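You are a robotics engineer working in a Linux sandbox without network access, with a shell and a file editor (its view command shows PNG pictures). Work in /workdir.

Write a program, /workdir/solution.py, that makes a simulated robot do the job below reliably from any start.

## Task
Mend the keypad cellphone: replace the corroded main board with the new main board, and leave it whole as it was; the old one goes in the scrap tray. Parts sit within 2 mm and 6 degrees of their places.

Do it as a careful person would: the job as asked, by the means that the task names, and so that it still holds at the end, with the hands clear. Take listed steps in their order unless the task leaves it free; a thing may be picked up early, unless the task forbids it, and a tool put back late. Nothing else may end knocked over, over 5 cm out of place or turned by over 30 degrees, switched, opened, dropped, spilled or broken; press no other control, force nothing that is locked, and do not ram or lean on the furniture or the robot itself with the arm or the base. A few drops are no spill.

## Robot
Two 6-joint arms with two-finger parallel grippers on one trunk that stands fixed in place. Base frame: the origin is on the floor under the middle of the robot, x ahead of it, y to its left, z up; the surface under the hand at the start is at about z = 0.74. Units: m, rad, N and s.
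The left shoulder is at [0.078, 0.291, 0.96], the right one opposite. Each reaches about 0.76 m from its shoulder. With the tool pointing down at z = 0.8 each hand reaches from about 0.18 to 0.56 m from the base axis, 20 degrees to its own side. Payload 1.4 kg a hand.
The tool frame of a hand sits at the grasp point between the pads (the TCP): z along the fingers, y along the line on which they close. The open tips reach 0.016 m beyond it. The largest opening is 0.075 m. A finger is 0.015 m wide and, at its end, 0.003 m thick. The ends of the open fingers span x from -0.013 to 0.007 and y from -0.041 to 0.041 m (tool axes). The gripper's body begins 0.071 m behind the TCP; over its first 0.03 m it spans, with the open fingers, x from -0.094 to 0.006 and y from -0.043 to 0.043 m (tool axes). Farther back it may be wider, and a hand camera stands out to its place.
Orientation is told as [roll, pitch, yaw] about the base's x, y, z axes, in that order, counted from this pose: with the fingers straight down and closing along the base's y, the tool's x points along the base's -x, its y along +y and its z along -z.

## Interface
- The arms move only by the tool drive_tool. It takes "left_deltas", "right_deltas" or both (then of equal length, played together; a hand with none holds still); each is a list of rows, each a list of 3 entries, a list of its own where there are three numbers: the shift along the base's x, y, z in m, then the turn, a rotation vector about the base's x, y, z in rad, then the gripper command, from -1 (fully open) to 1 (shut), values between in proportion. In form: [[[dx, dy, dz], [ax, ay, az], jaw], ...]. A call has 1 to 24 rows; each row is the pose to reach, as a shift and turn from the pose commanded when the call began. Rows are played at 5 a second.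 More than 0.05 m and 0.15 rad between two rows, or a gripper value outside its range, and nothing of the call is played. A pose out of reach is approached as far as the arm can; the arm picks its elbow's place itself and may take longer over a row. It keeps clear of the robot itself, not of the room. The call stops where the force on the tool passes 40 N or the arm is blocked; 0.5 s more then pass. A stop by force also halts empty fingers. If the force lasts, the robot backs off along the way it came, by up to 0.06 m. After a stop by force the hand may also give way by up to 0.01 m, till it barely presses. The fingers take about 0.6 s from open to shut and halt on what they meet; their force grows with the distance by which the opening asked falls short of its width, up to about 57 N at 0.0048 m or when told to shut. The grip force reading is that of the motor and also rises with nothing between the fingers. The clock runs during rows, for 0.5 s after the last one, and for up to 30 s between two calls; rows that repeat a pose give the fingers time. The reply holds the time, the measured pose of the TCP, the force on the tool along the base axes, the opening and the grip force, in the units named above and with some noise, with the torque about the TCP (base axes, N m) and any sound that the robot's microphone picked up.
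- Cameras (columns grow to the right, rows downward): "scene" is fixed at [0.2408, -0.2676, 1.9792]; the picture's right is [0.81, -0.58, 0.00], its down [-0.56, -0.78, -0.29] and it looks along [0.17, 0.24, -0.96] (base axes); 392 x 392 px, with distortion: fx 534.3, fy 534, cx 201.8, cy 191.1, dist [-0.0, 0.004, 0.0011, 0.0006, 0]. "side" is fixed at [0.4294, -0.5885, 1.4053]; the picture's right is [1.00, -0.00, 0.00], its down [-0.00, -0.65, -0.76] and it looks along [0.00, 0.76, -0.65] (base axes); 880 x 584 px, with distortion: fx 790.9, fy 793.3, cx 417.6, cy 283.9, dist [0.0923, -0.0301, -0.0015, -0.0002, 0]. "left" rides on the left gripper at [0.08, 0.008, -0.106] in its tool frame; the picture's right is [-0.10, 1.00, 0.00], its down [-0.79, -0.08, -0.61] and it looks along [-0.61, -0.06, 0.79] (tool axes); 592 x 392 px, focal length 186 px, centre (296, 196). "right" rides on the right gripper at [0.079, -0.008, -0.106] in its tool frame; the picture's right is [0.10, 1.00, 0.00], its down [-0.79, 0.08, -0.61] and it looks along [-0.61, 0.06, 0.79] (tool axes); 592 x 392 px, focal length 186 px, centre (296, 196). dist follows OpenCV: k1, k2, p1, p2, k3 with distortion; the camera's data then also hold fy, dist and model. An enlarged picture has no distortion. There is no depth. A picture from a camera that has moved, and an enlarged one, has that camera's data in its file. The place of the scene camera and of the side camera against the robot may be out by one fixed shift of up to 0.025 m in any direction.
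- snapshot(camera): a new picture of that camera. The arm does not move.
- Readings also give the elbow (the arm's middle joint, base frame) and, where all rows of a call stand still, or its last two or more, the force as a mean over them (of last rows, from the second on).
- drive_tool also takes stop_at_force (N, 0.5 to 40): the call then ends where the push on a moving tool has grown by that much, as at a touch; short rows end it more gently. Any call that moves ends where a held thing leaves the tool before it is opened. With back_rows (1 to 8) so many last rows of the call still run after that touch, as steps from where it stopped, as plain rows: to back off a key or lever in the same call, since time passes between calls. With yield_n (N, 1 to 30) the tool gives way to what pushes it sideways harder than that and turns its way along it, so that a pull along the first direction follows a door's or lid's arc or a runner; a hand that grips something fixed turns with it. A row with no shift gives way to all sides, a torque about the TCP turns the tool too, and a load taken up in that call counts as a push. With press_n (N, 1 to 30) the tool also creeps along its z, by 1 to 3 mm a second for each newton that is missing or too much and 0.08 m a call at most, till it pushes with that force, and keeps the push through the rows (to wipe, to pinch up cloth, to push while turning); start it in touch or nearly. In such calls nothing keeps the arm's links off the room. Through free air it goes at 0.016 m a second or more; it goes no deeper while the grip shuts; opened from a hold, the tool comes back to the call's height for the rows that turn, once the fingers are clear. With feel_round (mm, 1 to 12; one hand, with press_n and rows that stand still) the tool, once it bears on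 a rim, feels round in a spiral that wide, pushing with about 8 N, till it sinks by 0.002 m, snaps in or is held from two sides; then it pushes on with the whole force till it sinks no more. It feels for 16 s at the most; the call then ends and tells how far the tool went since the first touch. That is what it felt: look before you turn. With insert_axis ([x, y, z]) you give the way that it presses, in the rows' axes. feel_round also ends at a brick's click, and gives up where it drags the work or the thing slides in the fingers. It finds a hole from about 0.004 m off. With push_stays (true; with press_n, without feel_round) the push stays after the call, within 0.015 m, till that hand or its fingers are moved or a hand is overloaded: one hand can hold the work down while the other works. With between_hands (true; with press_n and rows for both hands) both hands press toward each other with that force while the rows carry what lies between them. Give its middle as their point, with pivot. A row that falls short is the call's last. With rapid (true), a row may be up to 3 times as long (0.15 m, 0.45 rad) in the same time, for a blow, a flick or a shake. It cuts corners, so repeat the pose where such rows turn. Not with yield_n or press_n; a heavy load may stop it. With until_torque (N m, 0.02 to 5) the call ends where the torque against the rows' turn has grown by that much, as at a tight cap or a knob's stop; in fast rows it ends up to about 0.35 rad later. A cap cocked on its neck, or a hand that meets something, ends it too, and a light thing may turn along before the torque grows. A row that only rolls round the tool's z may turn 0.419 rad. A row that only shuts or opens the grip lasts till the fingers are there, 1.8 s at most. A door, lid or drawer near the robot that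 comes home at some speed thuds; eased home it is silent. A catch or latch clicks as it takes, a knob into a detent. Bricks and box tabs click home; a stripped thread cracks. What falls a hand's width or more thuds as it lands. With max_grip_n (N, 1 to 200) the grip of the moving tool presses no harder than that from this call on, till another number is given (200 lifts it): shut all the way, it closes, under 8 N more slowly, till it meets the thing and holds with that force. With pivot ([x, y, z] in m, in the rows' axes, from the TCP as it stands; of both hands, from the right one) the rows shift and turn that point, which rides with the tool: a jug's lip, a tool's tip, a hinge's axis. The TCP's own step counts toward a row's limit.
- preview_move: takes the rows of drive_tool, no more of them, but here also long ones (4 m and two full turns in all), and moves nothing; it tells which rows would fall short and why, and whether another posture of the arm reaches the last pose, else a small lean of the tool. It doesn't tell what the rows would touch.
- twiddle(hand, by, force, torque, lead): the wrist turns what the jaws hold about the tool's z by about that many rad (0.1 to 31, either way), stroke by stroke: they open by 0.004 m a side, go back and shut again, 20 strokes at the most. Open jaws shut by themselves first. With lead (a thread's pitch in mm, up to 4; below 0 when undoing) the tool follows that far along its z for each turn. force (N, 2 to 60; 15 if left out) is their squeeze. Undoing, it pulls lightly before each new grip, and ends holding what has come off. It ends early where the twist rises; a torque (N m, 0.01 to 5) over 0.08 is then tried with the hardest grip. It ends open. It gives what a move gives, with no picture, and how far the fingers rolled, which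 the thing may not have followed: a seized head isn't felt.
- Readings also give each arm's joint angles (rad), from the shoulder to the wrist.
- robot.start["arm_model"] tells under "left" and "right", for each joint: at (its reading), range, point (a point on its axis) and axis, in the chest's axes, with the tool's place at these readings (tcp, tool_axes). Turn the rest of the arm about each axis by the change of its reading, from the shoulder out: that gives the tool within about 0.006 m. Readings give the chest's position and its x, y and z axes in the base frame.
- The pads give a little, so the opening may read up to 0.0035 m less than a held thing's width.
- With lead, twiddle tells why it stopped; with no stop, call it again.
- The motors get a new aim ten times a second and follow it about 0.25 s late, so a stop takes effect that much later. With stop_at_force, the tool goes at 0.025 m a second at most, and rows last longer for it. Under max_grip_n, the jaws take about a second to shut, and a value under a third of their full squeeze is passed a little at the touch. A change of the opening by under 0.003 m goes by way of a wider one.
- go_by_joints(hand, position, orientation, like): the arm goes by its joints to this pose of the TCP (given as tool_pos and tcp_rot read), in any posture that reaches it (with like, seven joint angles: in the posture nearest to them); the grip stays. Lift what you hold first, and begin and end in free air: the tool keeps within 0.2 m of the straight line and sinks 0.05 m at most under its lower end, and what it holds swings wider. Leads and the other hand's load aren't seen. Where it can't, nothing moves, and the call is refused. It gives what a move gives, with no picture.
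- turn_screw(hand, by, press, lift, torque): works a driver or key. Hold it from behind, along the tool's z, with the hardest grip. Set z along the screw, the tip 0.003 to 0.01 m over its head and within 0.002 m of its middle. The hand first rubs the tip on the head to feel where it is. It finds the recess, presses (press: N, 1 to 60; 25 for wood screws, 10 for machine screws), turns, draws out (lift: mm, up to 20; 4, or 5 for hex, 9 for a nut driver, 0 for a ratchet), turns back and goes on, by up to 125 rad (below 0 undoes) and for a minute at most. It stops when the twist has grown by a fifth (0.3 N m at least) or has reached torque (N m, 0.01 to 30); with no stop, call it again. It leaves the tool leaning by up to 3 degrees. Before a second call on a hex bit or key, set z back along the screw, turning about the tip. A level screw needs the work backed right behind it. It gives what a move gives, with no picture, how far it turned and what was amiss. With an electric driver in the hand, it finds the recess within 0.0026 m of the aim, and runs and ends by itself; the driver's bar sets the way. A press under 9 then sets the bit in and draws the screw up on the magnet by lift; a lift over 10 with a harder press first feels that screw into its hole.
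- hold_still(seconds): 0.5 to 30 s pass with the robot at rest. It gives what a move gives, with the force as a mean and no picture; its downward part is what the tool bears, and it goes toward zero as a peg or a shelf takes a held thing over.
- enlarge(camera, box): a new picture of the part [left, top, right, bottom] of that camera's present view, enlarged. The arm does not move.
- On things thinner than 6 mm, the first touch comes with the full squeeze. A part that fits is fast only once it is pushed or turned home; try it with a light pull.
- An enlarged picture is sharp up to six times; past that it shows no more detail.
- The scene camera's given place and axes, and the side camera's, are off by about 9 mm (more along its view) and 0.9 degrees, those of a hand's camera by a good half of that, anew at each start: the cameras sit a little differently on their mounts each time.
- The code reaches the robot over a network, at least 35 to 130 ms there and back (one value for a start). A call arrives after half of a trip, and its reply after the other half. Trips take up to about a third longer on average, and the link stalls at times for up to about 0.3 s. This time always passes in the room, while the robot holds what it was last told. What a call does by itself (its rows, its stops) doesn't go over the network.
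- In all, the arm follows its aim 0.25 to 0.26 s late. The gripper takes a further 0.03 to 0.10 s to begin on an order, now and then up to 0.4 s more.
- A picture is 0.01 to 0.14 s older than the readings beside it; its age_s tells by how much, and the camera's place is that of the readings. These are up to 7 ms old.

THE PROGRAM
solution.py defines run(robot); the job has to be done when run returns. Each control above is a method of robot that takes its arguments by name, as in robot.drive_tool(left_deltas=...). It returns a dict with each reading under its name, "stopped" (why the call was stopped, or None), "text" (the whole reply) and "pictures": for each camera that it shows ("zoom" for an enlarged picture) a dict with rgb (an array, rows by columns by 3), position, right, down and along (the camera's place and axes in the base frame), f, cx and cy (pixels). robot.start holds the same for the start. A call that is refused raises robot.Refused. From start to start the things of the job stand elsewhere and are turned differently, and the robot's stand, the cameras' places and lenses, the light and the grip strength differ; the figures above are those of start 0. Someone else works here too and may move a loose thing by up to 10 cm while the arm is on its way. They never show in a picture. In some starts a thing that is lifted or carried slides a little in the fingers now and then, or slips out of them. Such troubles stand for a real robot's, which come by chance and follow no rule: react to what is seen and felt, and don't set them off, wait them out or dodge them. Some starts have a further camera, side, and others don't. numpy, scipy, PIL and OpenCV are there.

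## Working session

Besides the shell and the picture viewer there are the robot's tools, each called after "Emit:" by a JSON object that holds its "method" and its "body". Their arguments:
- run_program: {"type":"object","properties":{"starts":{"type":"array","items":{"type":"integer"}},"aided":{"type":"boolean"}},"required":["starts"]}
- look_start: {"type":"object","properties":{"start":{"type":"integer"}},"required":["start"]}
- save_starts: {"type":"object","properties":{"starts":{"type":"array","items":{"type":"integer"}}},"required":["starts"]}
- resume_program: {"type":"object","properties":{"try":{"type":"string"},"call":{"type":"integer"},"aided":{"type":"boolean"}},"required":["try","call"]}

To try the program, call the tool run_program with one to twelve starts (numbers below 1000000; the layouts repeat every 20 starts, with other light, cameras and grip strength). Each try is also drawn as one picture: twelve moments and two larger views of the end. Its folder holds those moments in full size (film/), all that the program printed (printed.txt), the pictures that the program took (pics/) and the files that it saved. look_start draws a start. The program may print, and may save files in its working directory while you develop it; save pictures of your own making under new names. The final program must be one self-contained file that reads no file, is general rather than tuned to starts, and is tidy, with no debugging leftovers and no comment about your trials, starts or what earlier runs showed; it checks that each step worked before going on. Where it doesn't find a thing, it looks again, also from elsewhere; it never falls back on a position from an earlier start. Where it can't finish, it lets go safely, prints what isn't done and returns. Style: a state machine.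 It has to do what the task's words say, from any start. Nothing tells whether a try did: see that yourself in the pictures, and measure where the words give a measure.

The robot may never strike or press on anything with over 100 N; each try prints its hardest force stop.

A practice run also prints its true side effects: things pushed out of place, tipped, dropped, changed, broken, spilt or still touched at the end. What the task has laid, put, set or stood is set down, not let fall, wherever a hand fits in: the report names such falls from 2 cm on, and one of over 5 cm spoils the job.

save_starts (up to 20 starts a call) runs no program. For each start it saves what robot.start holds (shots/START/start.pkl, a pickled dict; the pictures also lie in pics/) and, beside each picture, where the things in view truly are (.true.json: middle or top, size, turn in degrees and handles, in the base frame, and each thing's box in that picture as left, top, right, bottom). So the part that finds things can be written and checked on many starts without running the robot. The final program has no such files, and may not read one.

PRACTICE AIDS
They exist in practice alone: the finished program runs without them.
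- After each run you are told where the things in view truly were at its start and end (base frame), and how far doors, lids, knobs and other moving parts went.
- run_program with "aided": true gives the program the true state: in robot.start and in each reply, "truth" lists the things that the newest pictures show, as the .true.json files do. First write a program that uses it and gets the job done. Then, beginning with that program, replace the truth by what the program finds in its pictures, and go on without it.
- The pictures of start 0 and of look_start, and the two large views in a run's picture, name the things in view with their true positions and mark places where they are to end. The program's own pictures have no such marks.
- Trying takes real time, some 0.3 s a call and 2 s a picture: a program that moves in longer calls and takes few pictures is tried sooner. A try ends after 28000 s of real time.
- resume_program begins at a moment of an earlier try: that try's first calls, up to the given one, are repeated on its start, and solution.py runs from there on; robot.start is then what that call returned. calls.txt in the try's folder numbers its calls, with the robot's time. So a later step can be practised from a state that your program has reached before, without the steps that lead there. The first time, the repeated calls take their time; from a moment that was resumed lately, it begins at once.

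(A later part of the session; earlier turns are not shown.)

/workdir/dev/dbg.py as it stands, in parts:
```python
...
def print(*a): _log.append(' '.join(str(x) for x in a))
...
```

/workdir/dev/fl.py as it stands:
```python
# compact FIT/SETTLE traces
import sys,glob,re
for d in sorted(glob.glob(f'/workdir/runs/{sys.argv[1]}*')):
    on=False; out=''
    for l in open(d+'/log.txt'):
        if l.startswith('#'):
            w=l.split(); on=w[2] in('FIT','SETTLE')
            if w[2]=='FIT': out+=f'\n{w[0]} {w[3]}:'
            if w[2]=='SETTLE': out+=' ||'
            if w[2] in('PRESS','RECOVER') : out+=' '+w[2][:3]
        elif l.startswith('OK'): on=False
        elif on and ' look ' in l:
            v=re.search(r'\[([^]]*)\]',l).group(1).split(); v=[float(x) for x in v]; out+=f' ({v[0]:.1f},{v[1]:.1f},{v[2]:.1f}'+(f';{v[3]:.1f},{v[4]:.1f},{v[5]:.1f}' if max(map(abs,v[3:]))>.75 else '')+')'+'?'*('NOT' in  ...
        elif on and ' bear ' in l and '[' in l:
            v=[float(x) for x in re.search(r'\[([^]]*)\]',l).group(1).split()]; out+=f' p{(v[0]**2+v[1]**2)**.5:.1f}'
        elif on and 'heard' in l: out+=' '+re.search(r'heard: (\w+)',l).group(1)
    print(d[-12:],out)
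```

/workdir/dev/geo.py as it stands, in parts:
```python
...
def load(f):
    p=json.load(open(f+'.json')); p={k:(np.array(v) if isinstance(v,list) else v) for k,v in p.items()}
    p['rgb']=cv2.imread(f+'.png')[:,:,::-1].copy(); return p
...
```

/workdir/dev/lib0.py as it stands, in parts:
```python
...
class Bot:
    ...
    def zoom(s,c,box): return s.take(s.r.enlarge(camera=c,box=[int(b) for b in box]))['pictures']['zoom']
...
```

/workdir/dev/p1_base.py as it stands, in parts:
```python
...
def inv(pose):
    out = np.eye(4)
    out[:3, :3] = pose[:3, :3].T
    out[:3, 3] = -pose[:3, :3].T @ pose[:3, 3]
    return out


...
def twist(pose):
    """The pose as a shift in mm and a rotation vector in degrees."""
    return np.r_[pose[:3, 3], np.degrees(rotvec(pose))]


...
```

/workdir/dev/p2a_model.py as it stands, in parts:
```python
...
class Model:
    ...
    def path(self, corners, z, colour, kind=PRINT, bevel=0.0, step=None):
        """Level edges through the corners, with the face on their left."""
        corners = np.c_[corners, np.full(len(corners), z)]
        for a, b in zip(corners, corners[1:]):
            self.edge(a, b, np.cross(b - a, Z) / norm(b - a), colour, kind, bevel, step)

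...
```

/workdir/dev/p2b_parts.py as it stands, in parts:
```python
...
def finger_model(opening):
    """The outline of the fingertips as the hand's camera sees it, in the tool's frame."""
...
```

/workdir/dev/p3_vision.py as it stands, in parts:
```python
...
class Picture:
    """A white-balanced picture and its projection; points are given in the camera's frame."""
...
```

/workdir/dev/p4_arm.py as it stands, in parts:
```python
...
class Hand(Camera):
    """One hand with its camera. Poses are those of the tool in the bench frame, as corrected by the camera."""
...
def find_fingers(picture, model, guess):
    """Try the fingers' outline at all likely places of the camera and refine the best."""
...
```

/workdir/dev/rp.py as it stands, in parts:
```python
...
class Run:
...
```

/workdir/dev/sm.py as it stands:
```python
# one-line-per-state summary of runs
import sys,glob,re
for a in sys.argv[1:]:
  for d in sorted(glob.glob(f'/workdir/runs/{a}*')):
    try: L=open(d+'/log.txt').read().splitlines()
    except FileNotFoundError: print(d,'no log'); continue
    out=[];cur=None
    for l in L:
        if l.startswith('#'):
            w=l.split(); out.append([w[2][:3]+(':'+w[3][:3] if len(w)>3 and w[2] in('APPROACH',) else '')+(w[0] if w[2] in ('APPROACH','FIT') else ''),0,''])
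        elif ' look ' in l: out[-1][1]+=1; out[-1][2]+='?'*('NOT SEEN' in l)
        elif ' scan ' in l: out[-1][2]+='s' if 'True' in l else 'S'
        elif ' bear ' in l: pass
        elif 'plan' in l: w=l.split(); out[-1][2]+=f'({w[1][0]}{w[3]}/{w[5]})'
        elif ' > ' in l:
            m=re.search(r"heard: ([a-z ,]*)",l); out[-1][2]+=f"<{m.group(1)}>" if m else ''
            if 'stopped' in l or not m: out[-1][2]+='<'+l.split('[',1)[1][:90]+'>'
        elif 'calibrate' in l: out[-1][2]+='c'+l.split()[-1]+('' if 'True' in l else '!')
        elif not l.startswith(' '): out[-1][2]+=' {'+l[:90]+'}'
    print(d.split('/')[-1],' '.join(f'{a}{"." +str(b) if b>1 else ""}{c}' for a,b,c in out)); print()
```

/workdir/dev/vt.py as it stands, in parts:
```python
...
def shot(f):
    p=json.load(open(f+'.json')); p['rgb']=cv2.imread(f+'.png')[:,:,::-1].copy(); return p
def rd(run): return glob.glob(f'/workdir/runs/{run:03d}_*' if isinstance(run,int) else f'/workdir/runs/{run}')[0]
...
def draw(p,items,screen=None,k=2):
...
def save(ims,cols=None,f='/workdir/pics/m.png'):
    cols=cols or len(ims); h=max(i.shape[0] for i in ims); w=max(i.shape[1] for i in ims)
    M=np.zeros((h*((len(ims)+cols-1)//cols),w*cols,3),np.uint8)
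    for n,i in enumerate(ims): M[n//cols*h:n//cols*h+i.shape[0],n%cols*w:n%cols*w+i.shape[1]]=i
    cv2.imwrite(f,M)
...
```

Emit:
{"method": "run_program", "body": {"starts": [42,44,46,51,53,55,58,40]}}

```text
start 42: the program ran to its end; ended at 420 s after 400 calls; force stops 0; side effects: none; picture: runs/026_start42/film.png
truly, at the start (base frame, m): new main board middle [0.598, 0.055, 0.76], turned -45.0 degrees; front shell middle [0.503, 0.151, 0.771], turned -45.0 degrees; orange back cover middle [0.503, 0.151, 0.78], turned -45.0 degrees; scrap top [0.683, -0.03, 0.752], turned -45.0 degrees; phone holder middle [0.503, 0.151, 0.758], turned -45.0 degrees; repair board middle [0.489, 0.136, 0.748], turned -45.0 degrees; repair leaflet middle [0.674, 0.319, 0.873], turned -48.0 degrees
truly, at the end (base frame, m): new main board middle [0.503, 0.151, 0.776], turned -45.0 degrees; keypad phone battery middle [0.487, 0.135, 0.779], turned -45.0 degrees; loudspeaker middle [0.535, 0.182, 0.78], turned -45.0 degrees; front shell middle [0.503, 0.151, 0.771], turned -45.0 degrees; inner frame middle [0.503, 0.151, 0.778], turned -45.0 degrees; orange back cover middle [0.503, 0.151, 0.78], turned -45.0 degrees; corroded main board middle [0.676, -0.035, 0.756], turned -59.0 degrees; scrap top [0.683, -0.03, 0.752], turned -45.0 degrees; phone holder middle [0.503, 0.151, 0.758], turned -45.0 degrees; repair board middle [0.489, 0.136, 0.748], turned -45.0 degrees
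hand reaches the corroded main board
approach: no hand reaches the corroded main board
approach: no hand reaches the corroded main board
approach: no hand reaches the corroded main board
approach: no hand reaches the corroded main board
approach: no hand reaches the corroded main board
approach: no hand reaches the corroded main board
approach: no hand reaches the corroded main board
Not in place: corroded main board

start 44: the program ran to its end; ended at 340 s after 344 calls; force stops 0; side effects: none; picture: runs/026_start44/film.png
truly, at the start (base frame, m): new main board middle [0.457, 0.055, 0.76], turned -45.0 degrees; front shell middle [0.361, 0.151, 0.771], turned -45.0 degrees; orange back cover middle [0.361, 0.151, 0.78], turned -45.0 degrees; scrap top [0.542, -0.029, 0.752], turned -45.0 degrees; phone holder middle [0.361, 0.151, 0.758], turned -45.0 degrees; repair board middle [0.347, 0.137, 0.748], turned -45.0 degrees; repair leaflet middle [0.539, 0.315, 0.873], turned -48.0 degrees; scrap tray middle [0.542, -0.029, 0.76], turned -45.0 degrees
truly, at the end (base frame, m): new main board middle [0.361, 0.151, 0.776], turned -45.0 degrees; keypad phone battery middle [0.345, 0.135, 0.779], turned -45.0 degrees; loudspeaker middle [0.393, 0.182, 0.78], turned -46.0 degrees; front shell middle [0.361, 0.151, 0.771], turned -45.0 degrees; inner frame middle [0.361, 0.151, 0.778], turned -45.0 degrees; orange back cover middle [0.361, 0.151, 0.78], turned -45.0 degrees; corroded main board middle [0.539, -0.035, 0.756], turned -45.0 degrees; scrap top [0.542, -0.03, 0.752], turned -45.0 degrees; phone holder middle [0.361, 0.151, 0.758], turned -45.0 degrees; repair board middle [0.347, 0.137, 0.748], turned -45.0 degrees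; repair leaflet middle [0.539, 0.315, 0.873], turned -48.0 degrees
approach: the right camera doesn't make out its fingers and the holder
approach: the right camera doesn't make out its fingers and the holder
The phone has its new main board and is closed; the corroded board is in the scrap tray.

start 46: the program ran to its end; ended at 682 s after 596 calls; force stops 0; side effects: none; picture: runs/026_start46/film.png
truly, at the start (base frame, m): new main board middle [0.598, -0.015, 0.76], turned -45.0 degrees; front shell middle [0.503, 0.08, 0.771], turned -45.0 degrees; orange back cover middle [0.503, 0.08, 0.78], turned -45.0 degrees; scrap top [0.683, -0.1, 0.752], turned -45.0 degrees; phone holder middle [0.503, 0.08, 0.758], turned -45.0 degrees; repair board middle [0.489, 0.066, 0.748], turned -45.0 degrees; repair leaflet middle [0.657, 0.256, 0.873], turned -47.0 degrees
truly, at the end (base frame, m): new main board middle [0.502, 0.08, 0.776], turned -45.0 degrees; keypad phone battery middle [0.486, 0.064, 0.779], turned -45.0 degrees; loudspeaker middle [0.534, 0.112, 0.78], turned -45.0 degrees; front shell middle [0.503, 0.08, 0.771], turned -45.0 degrees; inner frame middle [0.503, 0.08, 0.778], turned -45.0 degrees; orange back cover middle [0.373, 0.221, 0.756], turned -45.0 degrees; corroded main board middle [0.68, -0.101, 0.756], turned -44.0 degrees; scrap top [0.683, -0.1, 0.752], turned -45.0 degrees; phone holder middle [0.503, 0.08, 0.758], turned -45.0 degrees; repair board middle [0.489, 0.066, 0.748], turned -45.0 degrees
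esn't make out its fingers and the holder
approach: the left camera doesn't make out its fingers and the holder
approach: the left camera doesn't make out its fingers and the holder
approach: the left camera doesn't make out its fingers and the holder
carry: the back cover isn't seen in the fingers
carry: the back cover isn't seen in the fingers
carry: the back cover isn't seen in the fingers
Not in place: back cover

start 51: the program ran to its end; ended at 345 s after 348 calls; force stops 0; side effects: none; picture: runs/026_start51/film.png
truly, at the start (base frame, m): new main board middle [0.563, 0.091, 0.76], turned -45.0 degrees; front shell middle [0.467, 0.186, 0.771], turned -45.0 degrees; orange back cover middle [0.467, 0.186, 0.78], turned -45.0 degrees; scrap top [0.637, 0.028, 0.752], turned -53.0 degrees; phone holder middle [0.467, 0.186, 0.758], turned -45.0 degrees; repair board middle [0.453, 0.172, 0.748], turned -45.0 degrees; repair leaflet middle [0.628, 0.364, 0.873], turned -48.0 degrees; scrap tray middle [0.637, 0.028, 0.76], turned -53.0 degrees
truly, at the end (base frame, m): new main board middle [0.467, 0.186, 0.776], turned -45.0 degrees; keypad phone battery middle [0.451, 0.17, 0.779], turned -45.0 degrees; loudspeaker middle [0.499, 0.218, 0.78], turned -45.0 degrees; front shell middle [0.467, 0.186, 0.771], turned -45.0 degrees; inner frame middle [0.467, 0.186, 0.778], turned -45.0 degrees; orange back cover middle [0.467, 0.186, 0.78], turned -45.0 degrees; corroded main board middle [0.632, 0.025, 0.756], turned -52.0 degrees; scrap top [0.637, 0.028, 0.752], turned -53.0 degrees; phone holder middle [0.467, 0.186, 0.758], turned -45.0 degrees; repair board middle [0.453, 0.172, 0.748], turned -45.0 degrees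; repair leaflet middle [0.628, 0.364, 0.873], turned -48.0 degrees
reach: the new main board has moved under the fingers
The phone has its new main board and is closed; the corroded board is in the scrap tray.

start 53: the program ran to its end; ended at 366 s after 328 calls; force stops 0; side effects: none; picture: runs/026_start53/film.png
truly, at the start (base frame, m): new main board middle [0.563, 0.02, 0.76], turned -45.0 degrees; front shell middle [0.467, 0.115, 0.771], turned -45.0 degrees; orange back cover middle [0.467, 0.115, 0.78], turned -45.0 degrees; scrap top [0.648, -0.065, 0.752], turned -45.0 degrees; phone holder middle [0.467, 0.115, 0.758], turned -45.0 degrees; repair board middle [0.453, 0.101, 0.748], turned -45.0 degrees; repair leaflet middle [0.635, 0.288, 0.873], turned -43.0 degrees; scrap tray middle [0.648, -0.065, 0.76], turned -45.0 degrees
truly, at the end (base frame, m): new main board middle [0.468, 0.115, 0.776], turned -45.0 degrees; keypad phone battery middle [0.451, 0.099, 0.779], turned -45.0 degrees; loudspeaker middle [0.499, 0.147, 0.78], turned -45.0 degrees; front shell middle [0.467, 0.115, 0.771], turned -45.0 degrees; inner frame middle [0.467, 0.115, 0.778], turned -45.0 degrees; orange back cover middle [0.467, 0.115, 0.78], turned -45.0 degrees; corroded main board middle [0.644, -0.066, 0.756], turned -45.0 degrees; scrap top [0.648, -0.065, 0.752], turned -45.0 degrees; phone holder middle [0.467, 0.115, 0.758], turned -45.0 degrees; repair board middle [0.453, 0.101, 0.748], turned -45.0 degrees; repair leaflet middle [0.635, 0.288, 0.873], turned -43.0 degrees
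reach: the new main board has moved under the fingers
The phone has its new main board and is closed; the corroded board is in the scrap tray.

start 55: the program ran to its end; ended at 309 s after 306 calls; force stops 0; side effects: none; picture: runs/026_start55/film.png
truly, at the start (base frame, m): new main board middle [0.563, -0.051, 0.76], turned -45.0 degrees; front shell middle [0.467, 0.045, 0.771], turned -45.0 degrees; orange back cover middle [0.467, 0.045, 0.78], turned -45.0 degrees; scrap top [0.648, -0.136, 0.752], turned -45.0 degrees; repair board middle [0.453, 0.031, 0.748], turned -45.0 degrees; phone holder middle [0.467, 0.045, 0.758], turned -45.0 degrees; folded teal t-shirt middle [-0.077, 0.603, 0.769], turned -44.0 degrees; folded teal t-shirt middle [-0.073, 0.594, 0.749], turned -46.0 degrees
truly, at the end (base frame, m): new main board middle [0.467, 0.045, 0.776], turned -45.0 degrees; keypad phone battery middle [0.451, 0.029, 0.779], turned -45.0 degrees; loudspeaker middle [0.499, 0.077, 0.78], turned -45.0 degrees; front shell middle [0.467, 0.045, 0.771], turned -45.0 degrees; inner frame middle [0.467, 0.045, 0.778], turned -45.0 degrees; orange back cover middle [0.467, 0.045, 0.78], turned -45.0 degrees; corroded main board middle [0.642, -0.135, 0.756], turned -45.0 degrees; scrap top [0.648, -0.135, 0.752], turned -45.0 degrees; repair leaflet middle [0.622, 0.22, 0.873], turned -47.0 degrees; phone holder middle [0.467, 0.045, 0.758], turned -45.0 degrees; repair board middle [0.453, 0.031, 0.748], turned -45.0 degrees
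The phone has its new main board and is closed; the corroded board is in the scrap tray.

start 58: the program ran to its end; ended at 335 s after 334 calls; force stops 0; side effects: none; picture: runs/026_start58/film.png
truly, at the start (base frame, m): new main board middle [0.492, 0.02, 0.76], turned -45.0 degrees; front shell middle [0.397, 0.115, 0.771], turned -45.0 degrees; orange back cover middle [0.397, 0.115, 0.78], turned -45.0 degrees; scrap top [0.577, -0.065, 0.752], turned -45.0 degrees; phone holder middle [0.397, 0.115, 0.758], turned -45.0 degrees; repair board middle [0.383, 0.101, 0.748], turned -45.0 degrees; repair leaflet middle [0.554, 0.296, 0.873], turned -43.0 degrees; scrap tray middle [0.577, -0.065, 0.76], turned -45.0 degrees
truly, at the end (base frame, m): new main board middle [0.397, 0.116, 0.776], turned -45.0 degrees; keypad phone battery middle [0.38, 0.099, 0.779], turned -44.0 degrees; loudspeaker middle [0.428, 0.148, 0.78], turned -45.0 degrees; front shell middle [0.397, 0.115, 0.771], turned -45.0 degrees; inner frame middle [0.397, 0.115, 0.778], turned -45.0 degrees; orange back cover middle [0.397, 0.115, 0.78], turned -45.0 degrees; corroded main board middle [0.573, -0.067, 0.756], turned -45.0 degrees; scrap top [0.577, -0.065, 0.752], turned -45.0 degrees; phone holder middle [0.397, 0.115, 0.758], turned -45.0 degrees; repair leaflet middle [0.554, 0.296, 0.873], turned -43.0 degrees; repair board middle [0.383, 0.101, 0.748], turned -45.0 degrees
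The phone has its new main board and is closed; the corroded board is in the scrap tray.

start 40: the program ran to its end; ended at 320 s after 313 calls; force stops 0; side effects: none; picture: runs/026_start40/film.png
truly, at the start (base frame, m): new main board middle [0.528, -0.015, 0.76], turned -45.0 degrees; front shell middle [0.432, 0.08, 0.771], turned -45.0 degrees; orange back cover middle [0.432, 0.08, 0.78], turned -45.0 degrees; scrap top [0.571, -0.101, 0.752], turned 133.0 degrees; phone holder middle [0.432, 0.08, 0.758], turned -45.0 degrees; repair board middle [0.418, 0.066, 0.748], turned -45.0 degrees; repair leaflet middle [0.599, 0.252, 0.873], turned -45.0 degrees; scrap tray middle [0.571, -0.101, 0.76], turned 133.0 degrees
truly, at the end (base frame, m): new main board middle [0.432, 0.081, 0.776], turned -45.0 degrees; keypad phone battery middle [0.416, 0.064, 0.779], turned -45.0 degrees; loudspeaker middle [0.464, 0.112, 0.78], turned -45.0 degrees; front shell middle [0.432, 0.08, 0.771], turned -45.0 degrees; inner frame middle [0.432, 0.08, 0.778], turned -45.0 degrees; orange back cover middle [0.432, 0.08, 0.78], turned -45.0 degrees; corroded main board middle [0.567, -0.101, 0.756], turned -47.0 degrees; scrap top [0.571, -0.101, 0.752], turned 133.0 degrees; phone holder middle [0.432, 0.08, 0.758], turned -45.0 degrees; repair board middle [0.418, 0.066, 0.748], turned -45.0 degrees; repair leaflet middle [0.599, 0.252, 0.873], turned -45.0 degrees
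The phone has its new main board and is closed; the corroded board is in the scrap tray.
```

```bash
cd /workdir/dev; mkdir -p v4; cp p*.py dbg.py v4/; python3 sm.py 026 | cut -c1-1500
```

```text
026_start40 BEGss APP:cov#10(l90/0)c0.95/107 REA.4 GRI CAR.2<pop> SET REL APP:fra#52(l90/0) REA.3 GRI CAR.2<pop> SET REL APP:old#87(r90/27)c0.85/95 REA.3 GRI CAR.2s SET REL INSss APP:new#138(r90/27) REA.3 GRI CAR.5 FIT#178.4 SET.2 PRE REL APP:new#196(l90/0) APP:fra#200(l90/0) REA.3 GRI CAR.3 FIT#230.4 SET.4<snap> PRE REL APP:fra#252(l90/0) APP:cov#255(l90/0) REA.3 GRI CAR.3 FIT#285.4 SET.2 PRE<snap> REL APP:cov#303(l90/0) FINssss {The phone has its new main board and is closed; the corroded board is in the scrap tray.}

026_start42 BEGss APP:cov#10(l90/0)c0.71/81!c0.71/81!c0.73/83!c0.72/83! {approach: the left camera doesn't make out its fingers and the holder} REC APP:cov#23(l90/0)c0.73/83!c0.63/72!c0.72/83!c0.72/83! {approach: the left camera doesn't make out its fingers and the holder} REC APP:cov#36(l90/0)c0.73/83!c0.65/74!c0.74/84!c0.73/83! {approach: the left camera doesn't make out its fingers and the holder} REC APP:cov#49(l90/0)c0.74/84!c0.67/76!c0.74/84!c0.72/83! {approach: the left camera doesn't make out its fingers and the holder} REC APP:cov#62(l90/0)c0.71/81!c0.73/83!c0.75/86 REA.3 GRI CAR.2<pop> SET REL APP:fra#110(l90/0) REA.4 GRI CAR.2<pop> SET REL APP:old#153(r90/51)c0.70/79!c0.83/95 REA.4?? GRI? CAR.3??s SET REL INSss APP:new#214(r90/51) REA.3 GRI CAR.4 FIT#251.8 SET.5 PRE REL APP:new#283(l90/3) APP:fra#287(l90/3) REA.3 GRI CAR.3 FIT#317.2 SET.5 PRE<snap> REL APP:fra#336(l90/3) APP:cov#339(l90/0) REA.3 GRI CAR.3 FIT#371.3 SET.3 PRE<snap> REL APP:cov#389(l90/0) FINssss APP:old#400 {approach: no hand reaches the corroded main board} REC APP:old#400 {approach: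 no hand reaches the corroded main board} REC APP:old#400 {approach: no hand reaches the corroded main board} REC APP:old#400 {approach: no hand reaches the corroded main board} REC APP:old#400 {approach: no hand reaches the corroded main board} REC APP:old#400 {approach: no hand reaches the corroded main board} REC APP:old#400 {approach: no hand reaches the corroded main board} REC APP:old#400 {approach: no hand reache

026_start44 BEGss APP:cov#10(l90/6)c0.72/80!c0.87/95 REA.3 GRI CAR.2<pop> SET REL APP:fra#48(l90/0) REA.3 GRI CAR.2<pop> SET REL APP:old#84(r90/27)c0.69/78!c0.65/74!c0.64/73!c0.61/70! {approach: the right camera doesn't make out its fingers and the holder} REC APP:old#99(r90/27)c0.69/78!c0.64/73!c0.69/79!c0.64/73! {approach: the right camera doesn't make out its fingers and the holder} REC APP:old#112(l0/33) REA.3 GRI CAR.3??s SET REL INSss APP:new#152(l90/0) REA.3 GRI CAR.3 FIT#183.6 SET PRE REL APP:new#203(l90/0) APP:fra#205(l90/0) REA.3 GRI CAR.3 FIT#236.5 SET.2 PRE<snap> REL APP:fra#255(l90/0) APP:cov#258(l90/0) REA.3 GRI CAR.3 FIT#290.4 SET.15 PRE<snap> REL APP:cov#333(l90/0) FINssss {The phone has its new main board and is closed; the corroded board is in the scrap tray.}

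026_start46 BEGss APP:cov#11(l90/6)c0.54/62!c0.56/64!c0.75/85!c0.56/64! {approach: the left camera doesn't make out its fingers and the holder} REC APP:cov#23(l90/6)c0.58/66!c0.56/64!c0.71/81!c0.56/64! {approach: the left camera doesn't make out its fingers and the holder} REC APP:cov#35(r90/33)c0.87/99 REA.3 GRI? CAR.3<pop>?? SET REL APP:fra#72(l90/15)c0.63/71!c0.71/81!c0.64/72!c0.65/75! {approach: the left camera doesn't make out its fingers and the holder} REC APP:fra#87(l90/15)c0.62/70!c0.71/81!c0.68/77!c0.63/72! {approach: the left camera doesn't make out its fingers and the holder} REC APP:fra#100(l90/15)c0.62/71!c0.63/71!c0.62/71!c0.65/75! {approach: the left camera doesn't make out its fingers and the holder} REC APP:fra#113(r90/36) REA.3 GRI CAR.2<pop> SET REL APP:old#150(r90/51) REA.3?? GRI CAR.2s SET REL INSss APP:new#200(r90/42) REA.3 GRI CAR.3 FIT#230.9 SET PRE REL APP:new#257(l0/15)c0.60/69!c0.70/79!c0.65/74!c0.67/76! {approach: the left camera doesn't make out its fingers and the holder} REC APP:new#272(l90/15)c0.62/71!c0.70/79!c0.63/72!c0.64/73! {approach: the left camera doesn't make out its fingers and the holder} REC APP:new#285(l0/15)c0.63/72!c0.70/79!c0.65/74!c0.65/74! {approach: the left camera doesn't make out its fingers and the holder} REC APP:new#298(l90/15)c0.63/72!c0.70/80!c0.66/75!c0.65/74! {approach: the left camera doesn't make out its fingers and the holder} REC APP:new#311(l-90/0)c0.60/68!c0.70/80!c0.61/69!c0.66/75! {approach: the left camera 

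026_start51 BEGss APP:cov#10(l90/0)c0.89/102 REA.4 GRI CAR.2<pop> SET REL APP:fra#52(l90/0) REA.4 GRI CAR.2<pop> SET REL APP:old#93(r90/51)c0.81/92 REA.3 GRI CAR.4????s SET REL INSss APP:new#150(l0/27) APP:new#154(l0/27) REA {reach: the new main board has moved under the fingers} REC APP:new#164(l0/30) REA.3 GRI CAR.4 FIT#197.6 SET.2 PRE REL APP:new#219(l90/0) APP:fra#222(l90/0) REA.3 GRI CAR.3 FIT#255.4 SET.3<snap> PRE REL APP:fra#274(l90/0) APP:cov#277(l90/0) REA.4 GRI CAR.3 FIT#312.4 SET.6 PRE<snap> REL APP:cov#337(l90/0) FINssss {The phone has its new main board and is closed; the corroded board is in the scrap tray.}

026_start53 BEGss APP:cov#10(l90/0)c0.98/111 REA.3 GRI CAR.2<pop> SET REL APP:fra#46(l90/0) REA.3 GRI CAR.2<pop> SET REL APP:old#83(r90/48)c0.85/97 REA.3 GRI CAR.5????s SET REL INSss APP:new#140(l0/27) REA {reach: the new main board has moved under the fingers} REC APP:new#152(r90/39) REA.3 GRI CAR.3 FIT#183.5 SET.3 PRE REL APP:new#205(l90/0) APP:fra#208(l90/0) REA.3 GRI CAR.3 FIT#240.4 SET.4<snap> PRE REL APP:fra#262(l90/0) APP:cov#265(l90/0) REA.3 GRI CAR.3 FIT#295.5 SET.3 PRE<snap> REL APP:cov#317(l90/0) FINssss {The phone has its new main board and is closed; the corroded board is in the scrap tray.}

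026_start55 BEGss APP:cov#10(l90/0)c0.86/98 REA.3 GRI CAR.2<pop> SET REL APP:fra#46(l90/0) REA.3 GRI CAR.2<pop> SET REL APP:old#82(r90/42)c0.93/105 REA.4 GRI CAR.2s SET REL INSss APP:new#137(r90/33) REA.3 GRI CAR.3 FIT#168.6 SET PRE REL APP:new#188(l90/0) APP:fra#193(l90/0) REA.3 GRI CAR.3 FIT#225.4 SET PRE<snap> REL APP:fra#240(l90/0) APP:cov#243(l90/0) REA.3 GRI CAR.3 FIT#276.4 SET.3 PRE<snap> REL APP:cov#296(l90/0) FINssss {The phone has its new main board and is closed; the corroded board is in the scrap tray.}

026_start58 BEGss APP:cov#10(l90/0)c0.90/101 REA.3 GRI CAR.2<pop> SET REL APP:fra#48(l90/0) REA.3 GRI CAR.2<pop> SET REL APP:old#83(r90/30)c0.89/101 REA.6 GRI CAR.2s SET REL INSss APP:new#145(l90/9) REA.4 GRI CAR.3 FIT#177.6 SET.4 PRE REL APP:new#202(l90/0) APP:fra#205(l90/0) REA.3 GRI CAR.3 FIT#235.5 SET.7<snap> PRE REL APP:fra#264(l90/0) APP:cov#267(l90/0) REA.3 GRI CAR.3 FIT#298.5 SET.5 PRE<snap> REL APP:cov#323(l90/0) FINssss {The phone has its new main board and is closed; the corroded board is in the scrap tray.}
```

```bash
cd /workdir/dev; python3 fl.py 026 | cut -c1-520
```

```text
/026_start40 
#178 new: (0.6,0.8,15.0) (1.0,1.0,14.6) (0.6,2.0,13.4) (-0.7,-1.2,5.8;-0.8,-0.3,-0.3) || p0.0 (0.3,-0.4,2.2;-0.9,-0.6,-0.4) p0.0 (0.3,-0.2,0.9;-0.8,-0.7,-0.4) PRE
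#230 frame: (0.3,-0.5,12.3) (0.2,-0.7,9.6) (0.2,-0.9,8.8) (0.8,-0.6,7.0) || p0.0 (0.9,-0.7,7.0) p0.6 (0.7,-0.7,6.9) p1.2 (-1.0,0.1,2.2;0.7,-0.8,0.1) snap p0.0 (-0.4,-0.1,0.1;0.4,-0.9,0.1) PRE
#285 cover: (0.8,0.9,16.9;1.4,-0.0,0.2) (-0.4,-2.0,14.7) (-0.3,-1.5,12.7) (-0.9,-0.5,10.5) || p0.0 (-0.9,-0.3,6.3) p0.0 (-0.6,0.3,2.3) PRE
/026_start42  REC REC REC REC
#251 new: (0.4,0.8,13.7) (-1.0,1.6,13.5) (-0.9,0.2,11.2) (-2.1,-0.5,10.5) (-1.7,1.7,11.6) (-0.3,1.1,10.3) (-0.3,-0.7,7.8) (-0.1,-1.2,4.7) || p0.0 (-0.0,-1.4,4.0) p0.6 (0.2,-1.1,3.9) p0.8 (0.4,-0.8,3.5;-0.8,-0.0,-0.0) p1.3 (0.4,0.3,3.7) p1.2 (0.1,1.3,-0.7) PRE
#317 frame: (0.6,-1.3,13.1) (-0.5,-2.1,7.4) || p0.0 (-1.4,-1.8,6.9) p0.4 (0.0,-0.7,6.8) p0.1 (0.2,-0.7,6.7) p0.7 (0.3,-0.3,5.0) p0.0 (-0.4,-0.2,1.6) PRE
#371 cover: (-0.3,-0.3,18.4) (0.7,-0.8,16.9) (-0.1,-1.4,11.8) || p0.0 (-0.6,-1.8,8.5) p0.0 (-0.7,-1.8,3.9) p0.0 (0.0,-0.6,1.7) PRE REC REC REC REC REC REC REC REC REC REC REC REC REC
/026_start44  REC REC
#183 new: (0.1,0.6,15.6) (1.6,-0.1,13.6) (0.9,-1.5,11.3) (0.8,-1.6,8.6) (0.4,-1.7,7.2) (-0.1,-0.8,4.2) || p0.0 (-0.0,-0.0,2.0) PRE
#236 frame: (-0.2,0.0,13.8) (-0.3,-0.1,10.9) (1.7,0.6,10.2) (-0.2,-0.5,8.0) (-0.1,-0.4,7.0) || p0.0 (-0.4,0.0,3.1) p0.0 (-0.4,0.1,0.9) PRE
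#290 cover: (1.7,0.1,17.6) (-0.7,-1.0,14.5) (1.2,-0.2,13.7) (-0.4,-0.6,11.3) || p0.0 (-1.0,-0.8,9.6) p0.0 (-0.7,1.2,8.3) p0.0 (-0.8,2.4,5.8) p0.0 (-0.8,2.5,4.4) p0.0 (-0.7,3.9,3.6) p0.8 (-0.6,3.6,3.5) p1.3 (-0.4,2.5,2.9;-0.8,-0.5,0.1) p1.8 (-0.4,0.2,1.9;-1.3,-0.8,0.2) p0.0 (-0.2,0.4,1.5;-1.4,-1.0,0.3) p0.6 (-0.2,0.5,1.3;-1.3,-1.0,0.3) p1.2 (-0.2,0.6,1.3;-1.3,-0.9,0.3) p1.7 (-0.4,0.5,1.3;-1.3,-0.8,0.1) p2.4 (-0.4,0.5,1.3;-1.3,-0.9,-0.0) p3.0 (-0.5,0.4,1.3;-1.4,-0.8,-0.2) p3.5 (-0.2,0.4,1.2;-1.2,-0.8,-0.1) PRE
/026_start46  REC REC REC REC REC
#230 new: (0.9,1.1,15.7) (0.1,0.9,13.8) (-0.0,0.6,13.8) (-0.5,0.5,9.6) (-0.5,0.4,8.7) (-0.4,0.9,7.3) (-0.5,0.3,6.0) (-0.5,0.7,5.7) (-0.4,0.2,4.1) || p0.0 (-0.0,0.5,-0.3) PRE REC REC REC REC REC REC REC
#387 frame: (-0.5,-1.2,14.2) (-0.1,-0.0,9.6) (-0.1,-0.8,5.8) || p0.0 (-0.0,-1.9,2.5) snap p0.0 (0.2,-1.2,0.5) PRE REC REC REC REC REC
/026_start51  REC
#197 new: (-0.3,0.2,14.8) (-0.1,1.6,14.1) (-0.1,1.8,12.1) (-2.7,1.4,8.9) (-2.2,-0.4,7.5) (-1.5,-1.0,5.3) || p0.0 (-1.0,-0.7,3.5) p0.0 (-0.9,-0.7,1.0;-0.4,0.9,-0.0) PRE
#255 frame: (1.8,-2.1,14.3) (0.3,-2.7,9.9) (0.5,0.1,8.3) (-1.1,-1.0,6.5) || p0.0 (-1.0,-0.7,4.5) p0.0 (-0.5,-0.2,3.0) snap p0.0 (-0.6,-0.2,0.5) PRE
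#312 cover: (0.3,-1.3,18.2) (-0.5,-0.2,16.3) (0.7,0.7,14.0) (-0.2,-0.8,8.6) || p0.0 (-0.7,-0.2,6.4) p0.0 (-0.7,0.2,5.3) p0.0 (-0.5,0.3,5.2) p0.6 (0.2,-0.1,4.0) p0.0 (-0.1,0.1,2.3) p0.0 (-0.4,-0.1,0.9;0.8,0.2,0.2) PRE
/026_start53  REC
#183 new: (1.0,0.3,15.1) (0.8,1.8,15.7) (-0.7,0.9,13.2) (-0.5,-0.4,8.5) (-0.5,-1.2,5.3) || p0.0 (-0.6,-1.2,4.9) p0.6 (0.8,-0.3,4.3) p0.4 (0.6,-0.0,0.2) PRE
#240 frame: (-0.6,0.4,12.4) (0.5,0.9,12.0) (-0.4,-0.4,9.1) (-0.8,-1.1,7.1) || p0.0 (-0.7,-1.2,7.0) p0.6 (-0.8,-1.0,6.9) p1.2 (0.4,0.8,3.3;0.8,-0.2,-0.2) snap p0.0 (-0.6,-0.2,0.2) PRE
#295 cover: (-1.9,0.2,18.0) (-0.2,-1.1,15.3) (0.7,-0.7,14.5) (2.1,-0.5,12.7) (-0.2,-1.3,8.6) || p0.0 (-0.7,-1.3,6.4) p0.0 (-0.4,-0.5,2.9) p0.0 (-0.4,-0.4,1.0) PRE
/026_start55 
#168 new: (-2.5,-0.5,16.0) (-1.8,2.2,17.0) (-1.5,1.2,14.0) (-0.1,-0.4,9.5) (0.1,-0.2,7.7) (1.0,-0.3,5.5) || p0.0 (0.4,0.1,1.1) PRE
#225 frame: (0.3,0.2,15.5) (0.7,-0.1,13.2) (-0.1,-0.4,9.6) (-0.0,-0.6,2.9) || p0.0 (-0.7,-0.5,1.4) PRE
#276 cover: (0.3,-0.9,19.8) (-0.1,-1.5,14.7) (0.7,-1.2,14.0) (0.4,-0.5,9.8) || p0.0 (-0.8,-0.0,6.4) p0.0 (-0.6,0.2,2.7) p0.0 (-0.6,0.3,1.0) PRE
/026_start58 
#177 new: (0.6,-1.3,14.6) (0.3,0.1,14.5) (0.7,1.4,12.9) (1.1,1.5,10.1;0.3,-0.9,0.0) (-0.5,0.8,7.7) (-1.0,0.5,5.2) || p0.0 (-1.3,0.5,5.3) p0.3 (-1.4,0.4,5.2) p0.9 (-0.4,-0.0,4.3) p0.0 (-0.0,0.0,2.2) PRE
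#235 frame: (-0.9,1.4,14.5) (-0.5,0.6,12.2) (0.2,-0.5,10.6) (1.3,-2.2,8.1) (0.6,-2.4,7.1) || p0.0 (0.7,-2.4,7.1) p0.6 (0.6,-2.4,7.1) p1.2 (0.6,-2.1,7.0) p1.8 (-0.0,-0.8,6.7) p1.6 (-0.1,-0.6,6.7) p2.2 (-1.5,1.2,4.0) snap p0.0 (-0.7,0.2,0.7;0.5,-0.9,0.4) PRE
#298 cover: (0.8,1.2,19.7) (-0.2,0.2,16.9) (-0.2,-0.8,15.3) (-0.0,-0.8,13.2) (-0.5,-2.3,9.7) || p0.0 (-1.0,-2.3,8.1) p0.0 (-1.0,-2.2,6.8) p0.0 (-1.0,-2.0,4.8) p0.0 (-1.0,-1.8,4.2) p0.6 (-0.3,0.6,1.3) PRE
```

```bash
cd /workdir/dev; cat > z2.py <<'EOF'
# show finger calibration fits
from vt import *
import sys
def calibs(run):
    d=rd(run); out=[]
    L=[l for l in open(d+'/log.txt') if 'calibrate' in l]
    st={s:json.load(open(d+f'/pics/000_{s}.json')) if os.path.exists(d+f'/pics/000_{s}.json') else None for s in('left','right')}
    return d,L
d=rd(sys.argv[1]); print(sorted(os.listdir(d+'/pics'))[:40]); print(open(sorted(glob.glob(d+'/pics/*zoom.json'))[8]).read()[:900])
EOF
python3 z2.py 026_start46; sed -n 1,30p ../runs/026_start46/log.txt | cut -c1-150
```

```text
['000_left.json', '000_left.png', '000_right.json', '000_right.png', '000_scene.json', '000_scene.png', '000_side.json', '000_side.png', '003_scene.json', '003_scene.png', '004_zoom.json', '004_zoom.png', '005_side.json', '005_side.png', '006_zoom.json', '006_zoom.png', '007_zoom.json', '007_zoom.png', '008_zoom.json', '008_zoom.png', '009_zoom.json', '009_zoom.png', '010_zoom.json', '010_zoom.png', '011_zoom.json', '011_zoom.png', '016_zoom.json', '016_zoom.png', '018_zoom.json', '018_zoom.png', '021_zoom.json', '021_zoom.png', '025_zoom.json', '025_zoom.png', '030_zoom.json', '030_zoom.png', '032_zoom.json', '032_zoom.png', '035_zoom.json', '035_zoom.png']
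{"position": [0.4116, -0.012, 0.9594], "right": [-0.6304, 0.7763, -0.0102], "down": [0.6106, 0.5039, 0.611], "along": [0.4794, 0.3789, -0.7916], "f": 552.1, "cx": 296.0, "cy": 207.8, "age_s": 0.048}
#0 t=0 BEGIN  
  #9 scan scene tray True 0.86/140 [255.7   0.8   0.    0.    0.   -0.1]
  #11 scan scene new True 0.88/215 [135.5   0.3   7.2  -0.1  -0.5   0. ]
#11 t=4 APPROACH cover clear
  plan left yaw 90 pitch 6 room [0.16, 0.99] 12
  calibrate left False [  79.1    7.5 -106.7] 0.54/62
  calibrate left False [  79.1    7.5 -106.7] 0.56/64
  calibrate left False [  79.1    7.5 -106.7] 0.75/85
  calibrate left False [  79.1    7.5 -106.7] 0.56/64
approach: the left camera doesn't make out its fingers and the holder
#22 t=24 RECOVER cover clear
#23 t=26 APPROACH cover clear
  plan left yaw 90 pitch 6 room [0.16, 0.99] 12
  calibrate left False [  79.1    7.5 -106.7] 0.58/66
  calibrate left False [  79.1    7.5 -106.7] 0.56/64
  calibrate left False [  79.1    7.5 -106.7] 0.71/81
  calibrate left False [  79.1    7.5 -106.7] 0.56/64
approach: the left camera doesn't make out its fingers and the holder
#34 t=36 RECOVER cover clear
#35 t=38 APPROACH cover clear
  plan right yaw 90 pitch 33 room [0.36, 0.25] 12
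  calibrate right True [  84.3   -3.4 -106.9] 0.87/99
  bench [500.5  66.2 745.    0.    0.  -45. ] offset [  7.8 -12.8  -3.4] lean [ 0.8 -0.2  0.5] 0.73/191
  #42 look cover b0.76/160 p0.99/218 [-0.  -0.   0.3 -0.  -0.  -0. ] tool [ 0.5 -0.3 42.2] lag -5 Fz 0.5 
#42 t=52 REACH cover clear
  #46 look cover b0.82/175 p0.96/207 [-0.1  0.1  0.2  0.1 -0.1 -0.1] tool [-0.3  1.1 27.1] lag -5 Fz 1.0 
  #48 look cover b0.85/161 p0.76/155 [-0.1  0.4  0.   0.2  0.   0. ] tool [-1.  -1.1  9.5] lag -3 Fz -0.6 
  #50 look cover b0.85/160 p0.68/130 [-0.1  0.4  0.   0.2 -0.  -0. ] tool [-0.9 -0.2  7.2] lag -3 Fz 1.8 
#50 t=59 GRIP cover clear
  #53 look cover b0.86/160 p0.58/98 [-0.1  0.4  0.   0.2 -0.  -0. ] tool [ 0.2 -2.5  4.2] lag 2 Fz 0.5 NOT SEEN
```

```bash
cd /workdir/dev; cat > z2.py <<'EOF'
# dataset of finger calibration pictures
from vt import *
from rp import Run
import sys,pickle
class R: pass
def mounts(n):
    R.start=pickle.load(open(f'/workdir/shots/{n}/start.pkl','rb')); return {s:Hand(R,s).mount for s in('left','right')}
M=mounts(0)
def dataset(runs):
    out=[]
    for d in runs:
        r=Run(os.path.basename(d)); used={q for x in r.rec for q,_ in x['pics']}
        L=[l.split() for l in open(d+'/log.txt') if 'calibrate' in l]
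        F=[f for i,f in enumerate(r.files) if i not in used and 'zoom' in f and json.load(open(f+'.json'))['position'][2]<1.15 and json.load(open(f+'.json'))['f']<700]
        for l,f in zip(L,F):
            g=Picture(shot(d+f'/pics/000_{l[1]}')).gains
            out.append((os.path.basename(d),l[1],f,g,l[-1]))
    return out
if __name__=='__main__':
    for n in (1,2,3): m=mounts(n); print([twist(inv(M[s])@m[s]).round(1) for s in M])
    D=dataset(sorted(glob.glob('/workdir/runs/026*')+glob.glob('/workdir/runs/019*')+glob.glob('/workdir/runs/018*')))
    pickle.dump(D,open('cal.pkl','wb')); print(len(D))
    ims=[]
    for run,k in (('026_start46',0),('026_start46',2),('026_start42',0),('026_start44',2)):
        x=[x for x in D if x[0]==run][k]; p=Picture(shot(x[2]),x[3]); m=finger_model(75.1); f=find_fingers(p,m,inv(M[x[1]])); print(x[0],x[4],f.support,f.count,inv(f.pose)[:3,3])
        ims.append(draw(p,[(m,f.pose)],None,1.35))
    save(ims,2)
EOF
python3 z2.py
```

```text
[array([ 1.2, -0.3, -0.6,  0.1,  0.1, -0.1]), array([-0.2, -0.6, -0.4, -0. ,  0. , -0.2])]
[array([ 1. , -0.7, -0.3,  0.1,  0. ,  0. ]), array([ 0.1, -0.5, -0.6,  0. , -0.1, -0.1])]
[array([ 1.4, -0.3, -0.4,  0.1, -0.1, -0. ]), array([-0.2, -0.5, -0.8,  0.1, -0.1, -0. ])]
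120
026_start46 0.54/62 0.5342895535561308 61 [  76.95   10.28 -113.14]
026_start46 0.75/85 0.7433522937698172 85 [  76.9    10.4  -112.18]
026_start42 0.71/81 0.7316704758760744 83 [  78.76    7.61 -112.48]
026_start44 0.69/78 0.7278385071184316 83 [  86.15   -5.93 -112.52]
```

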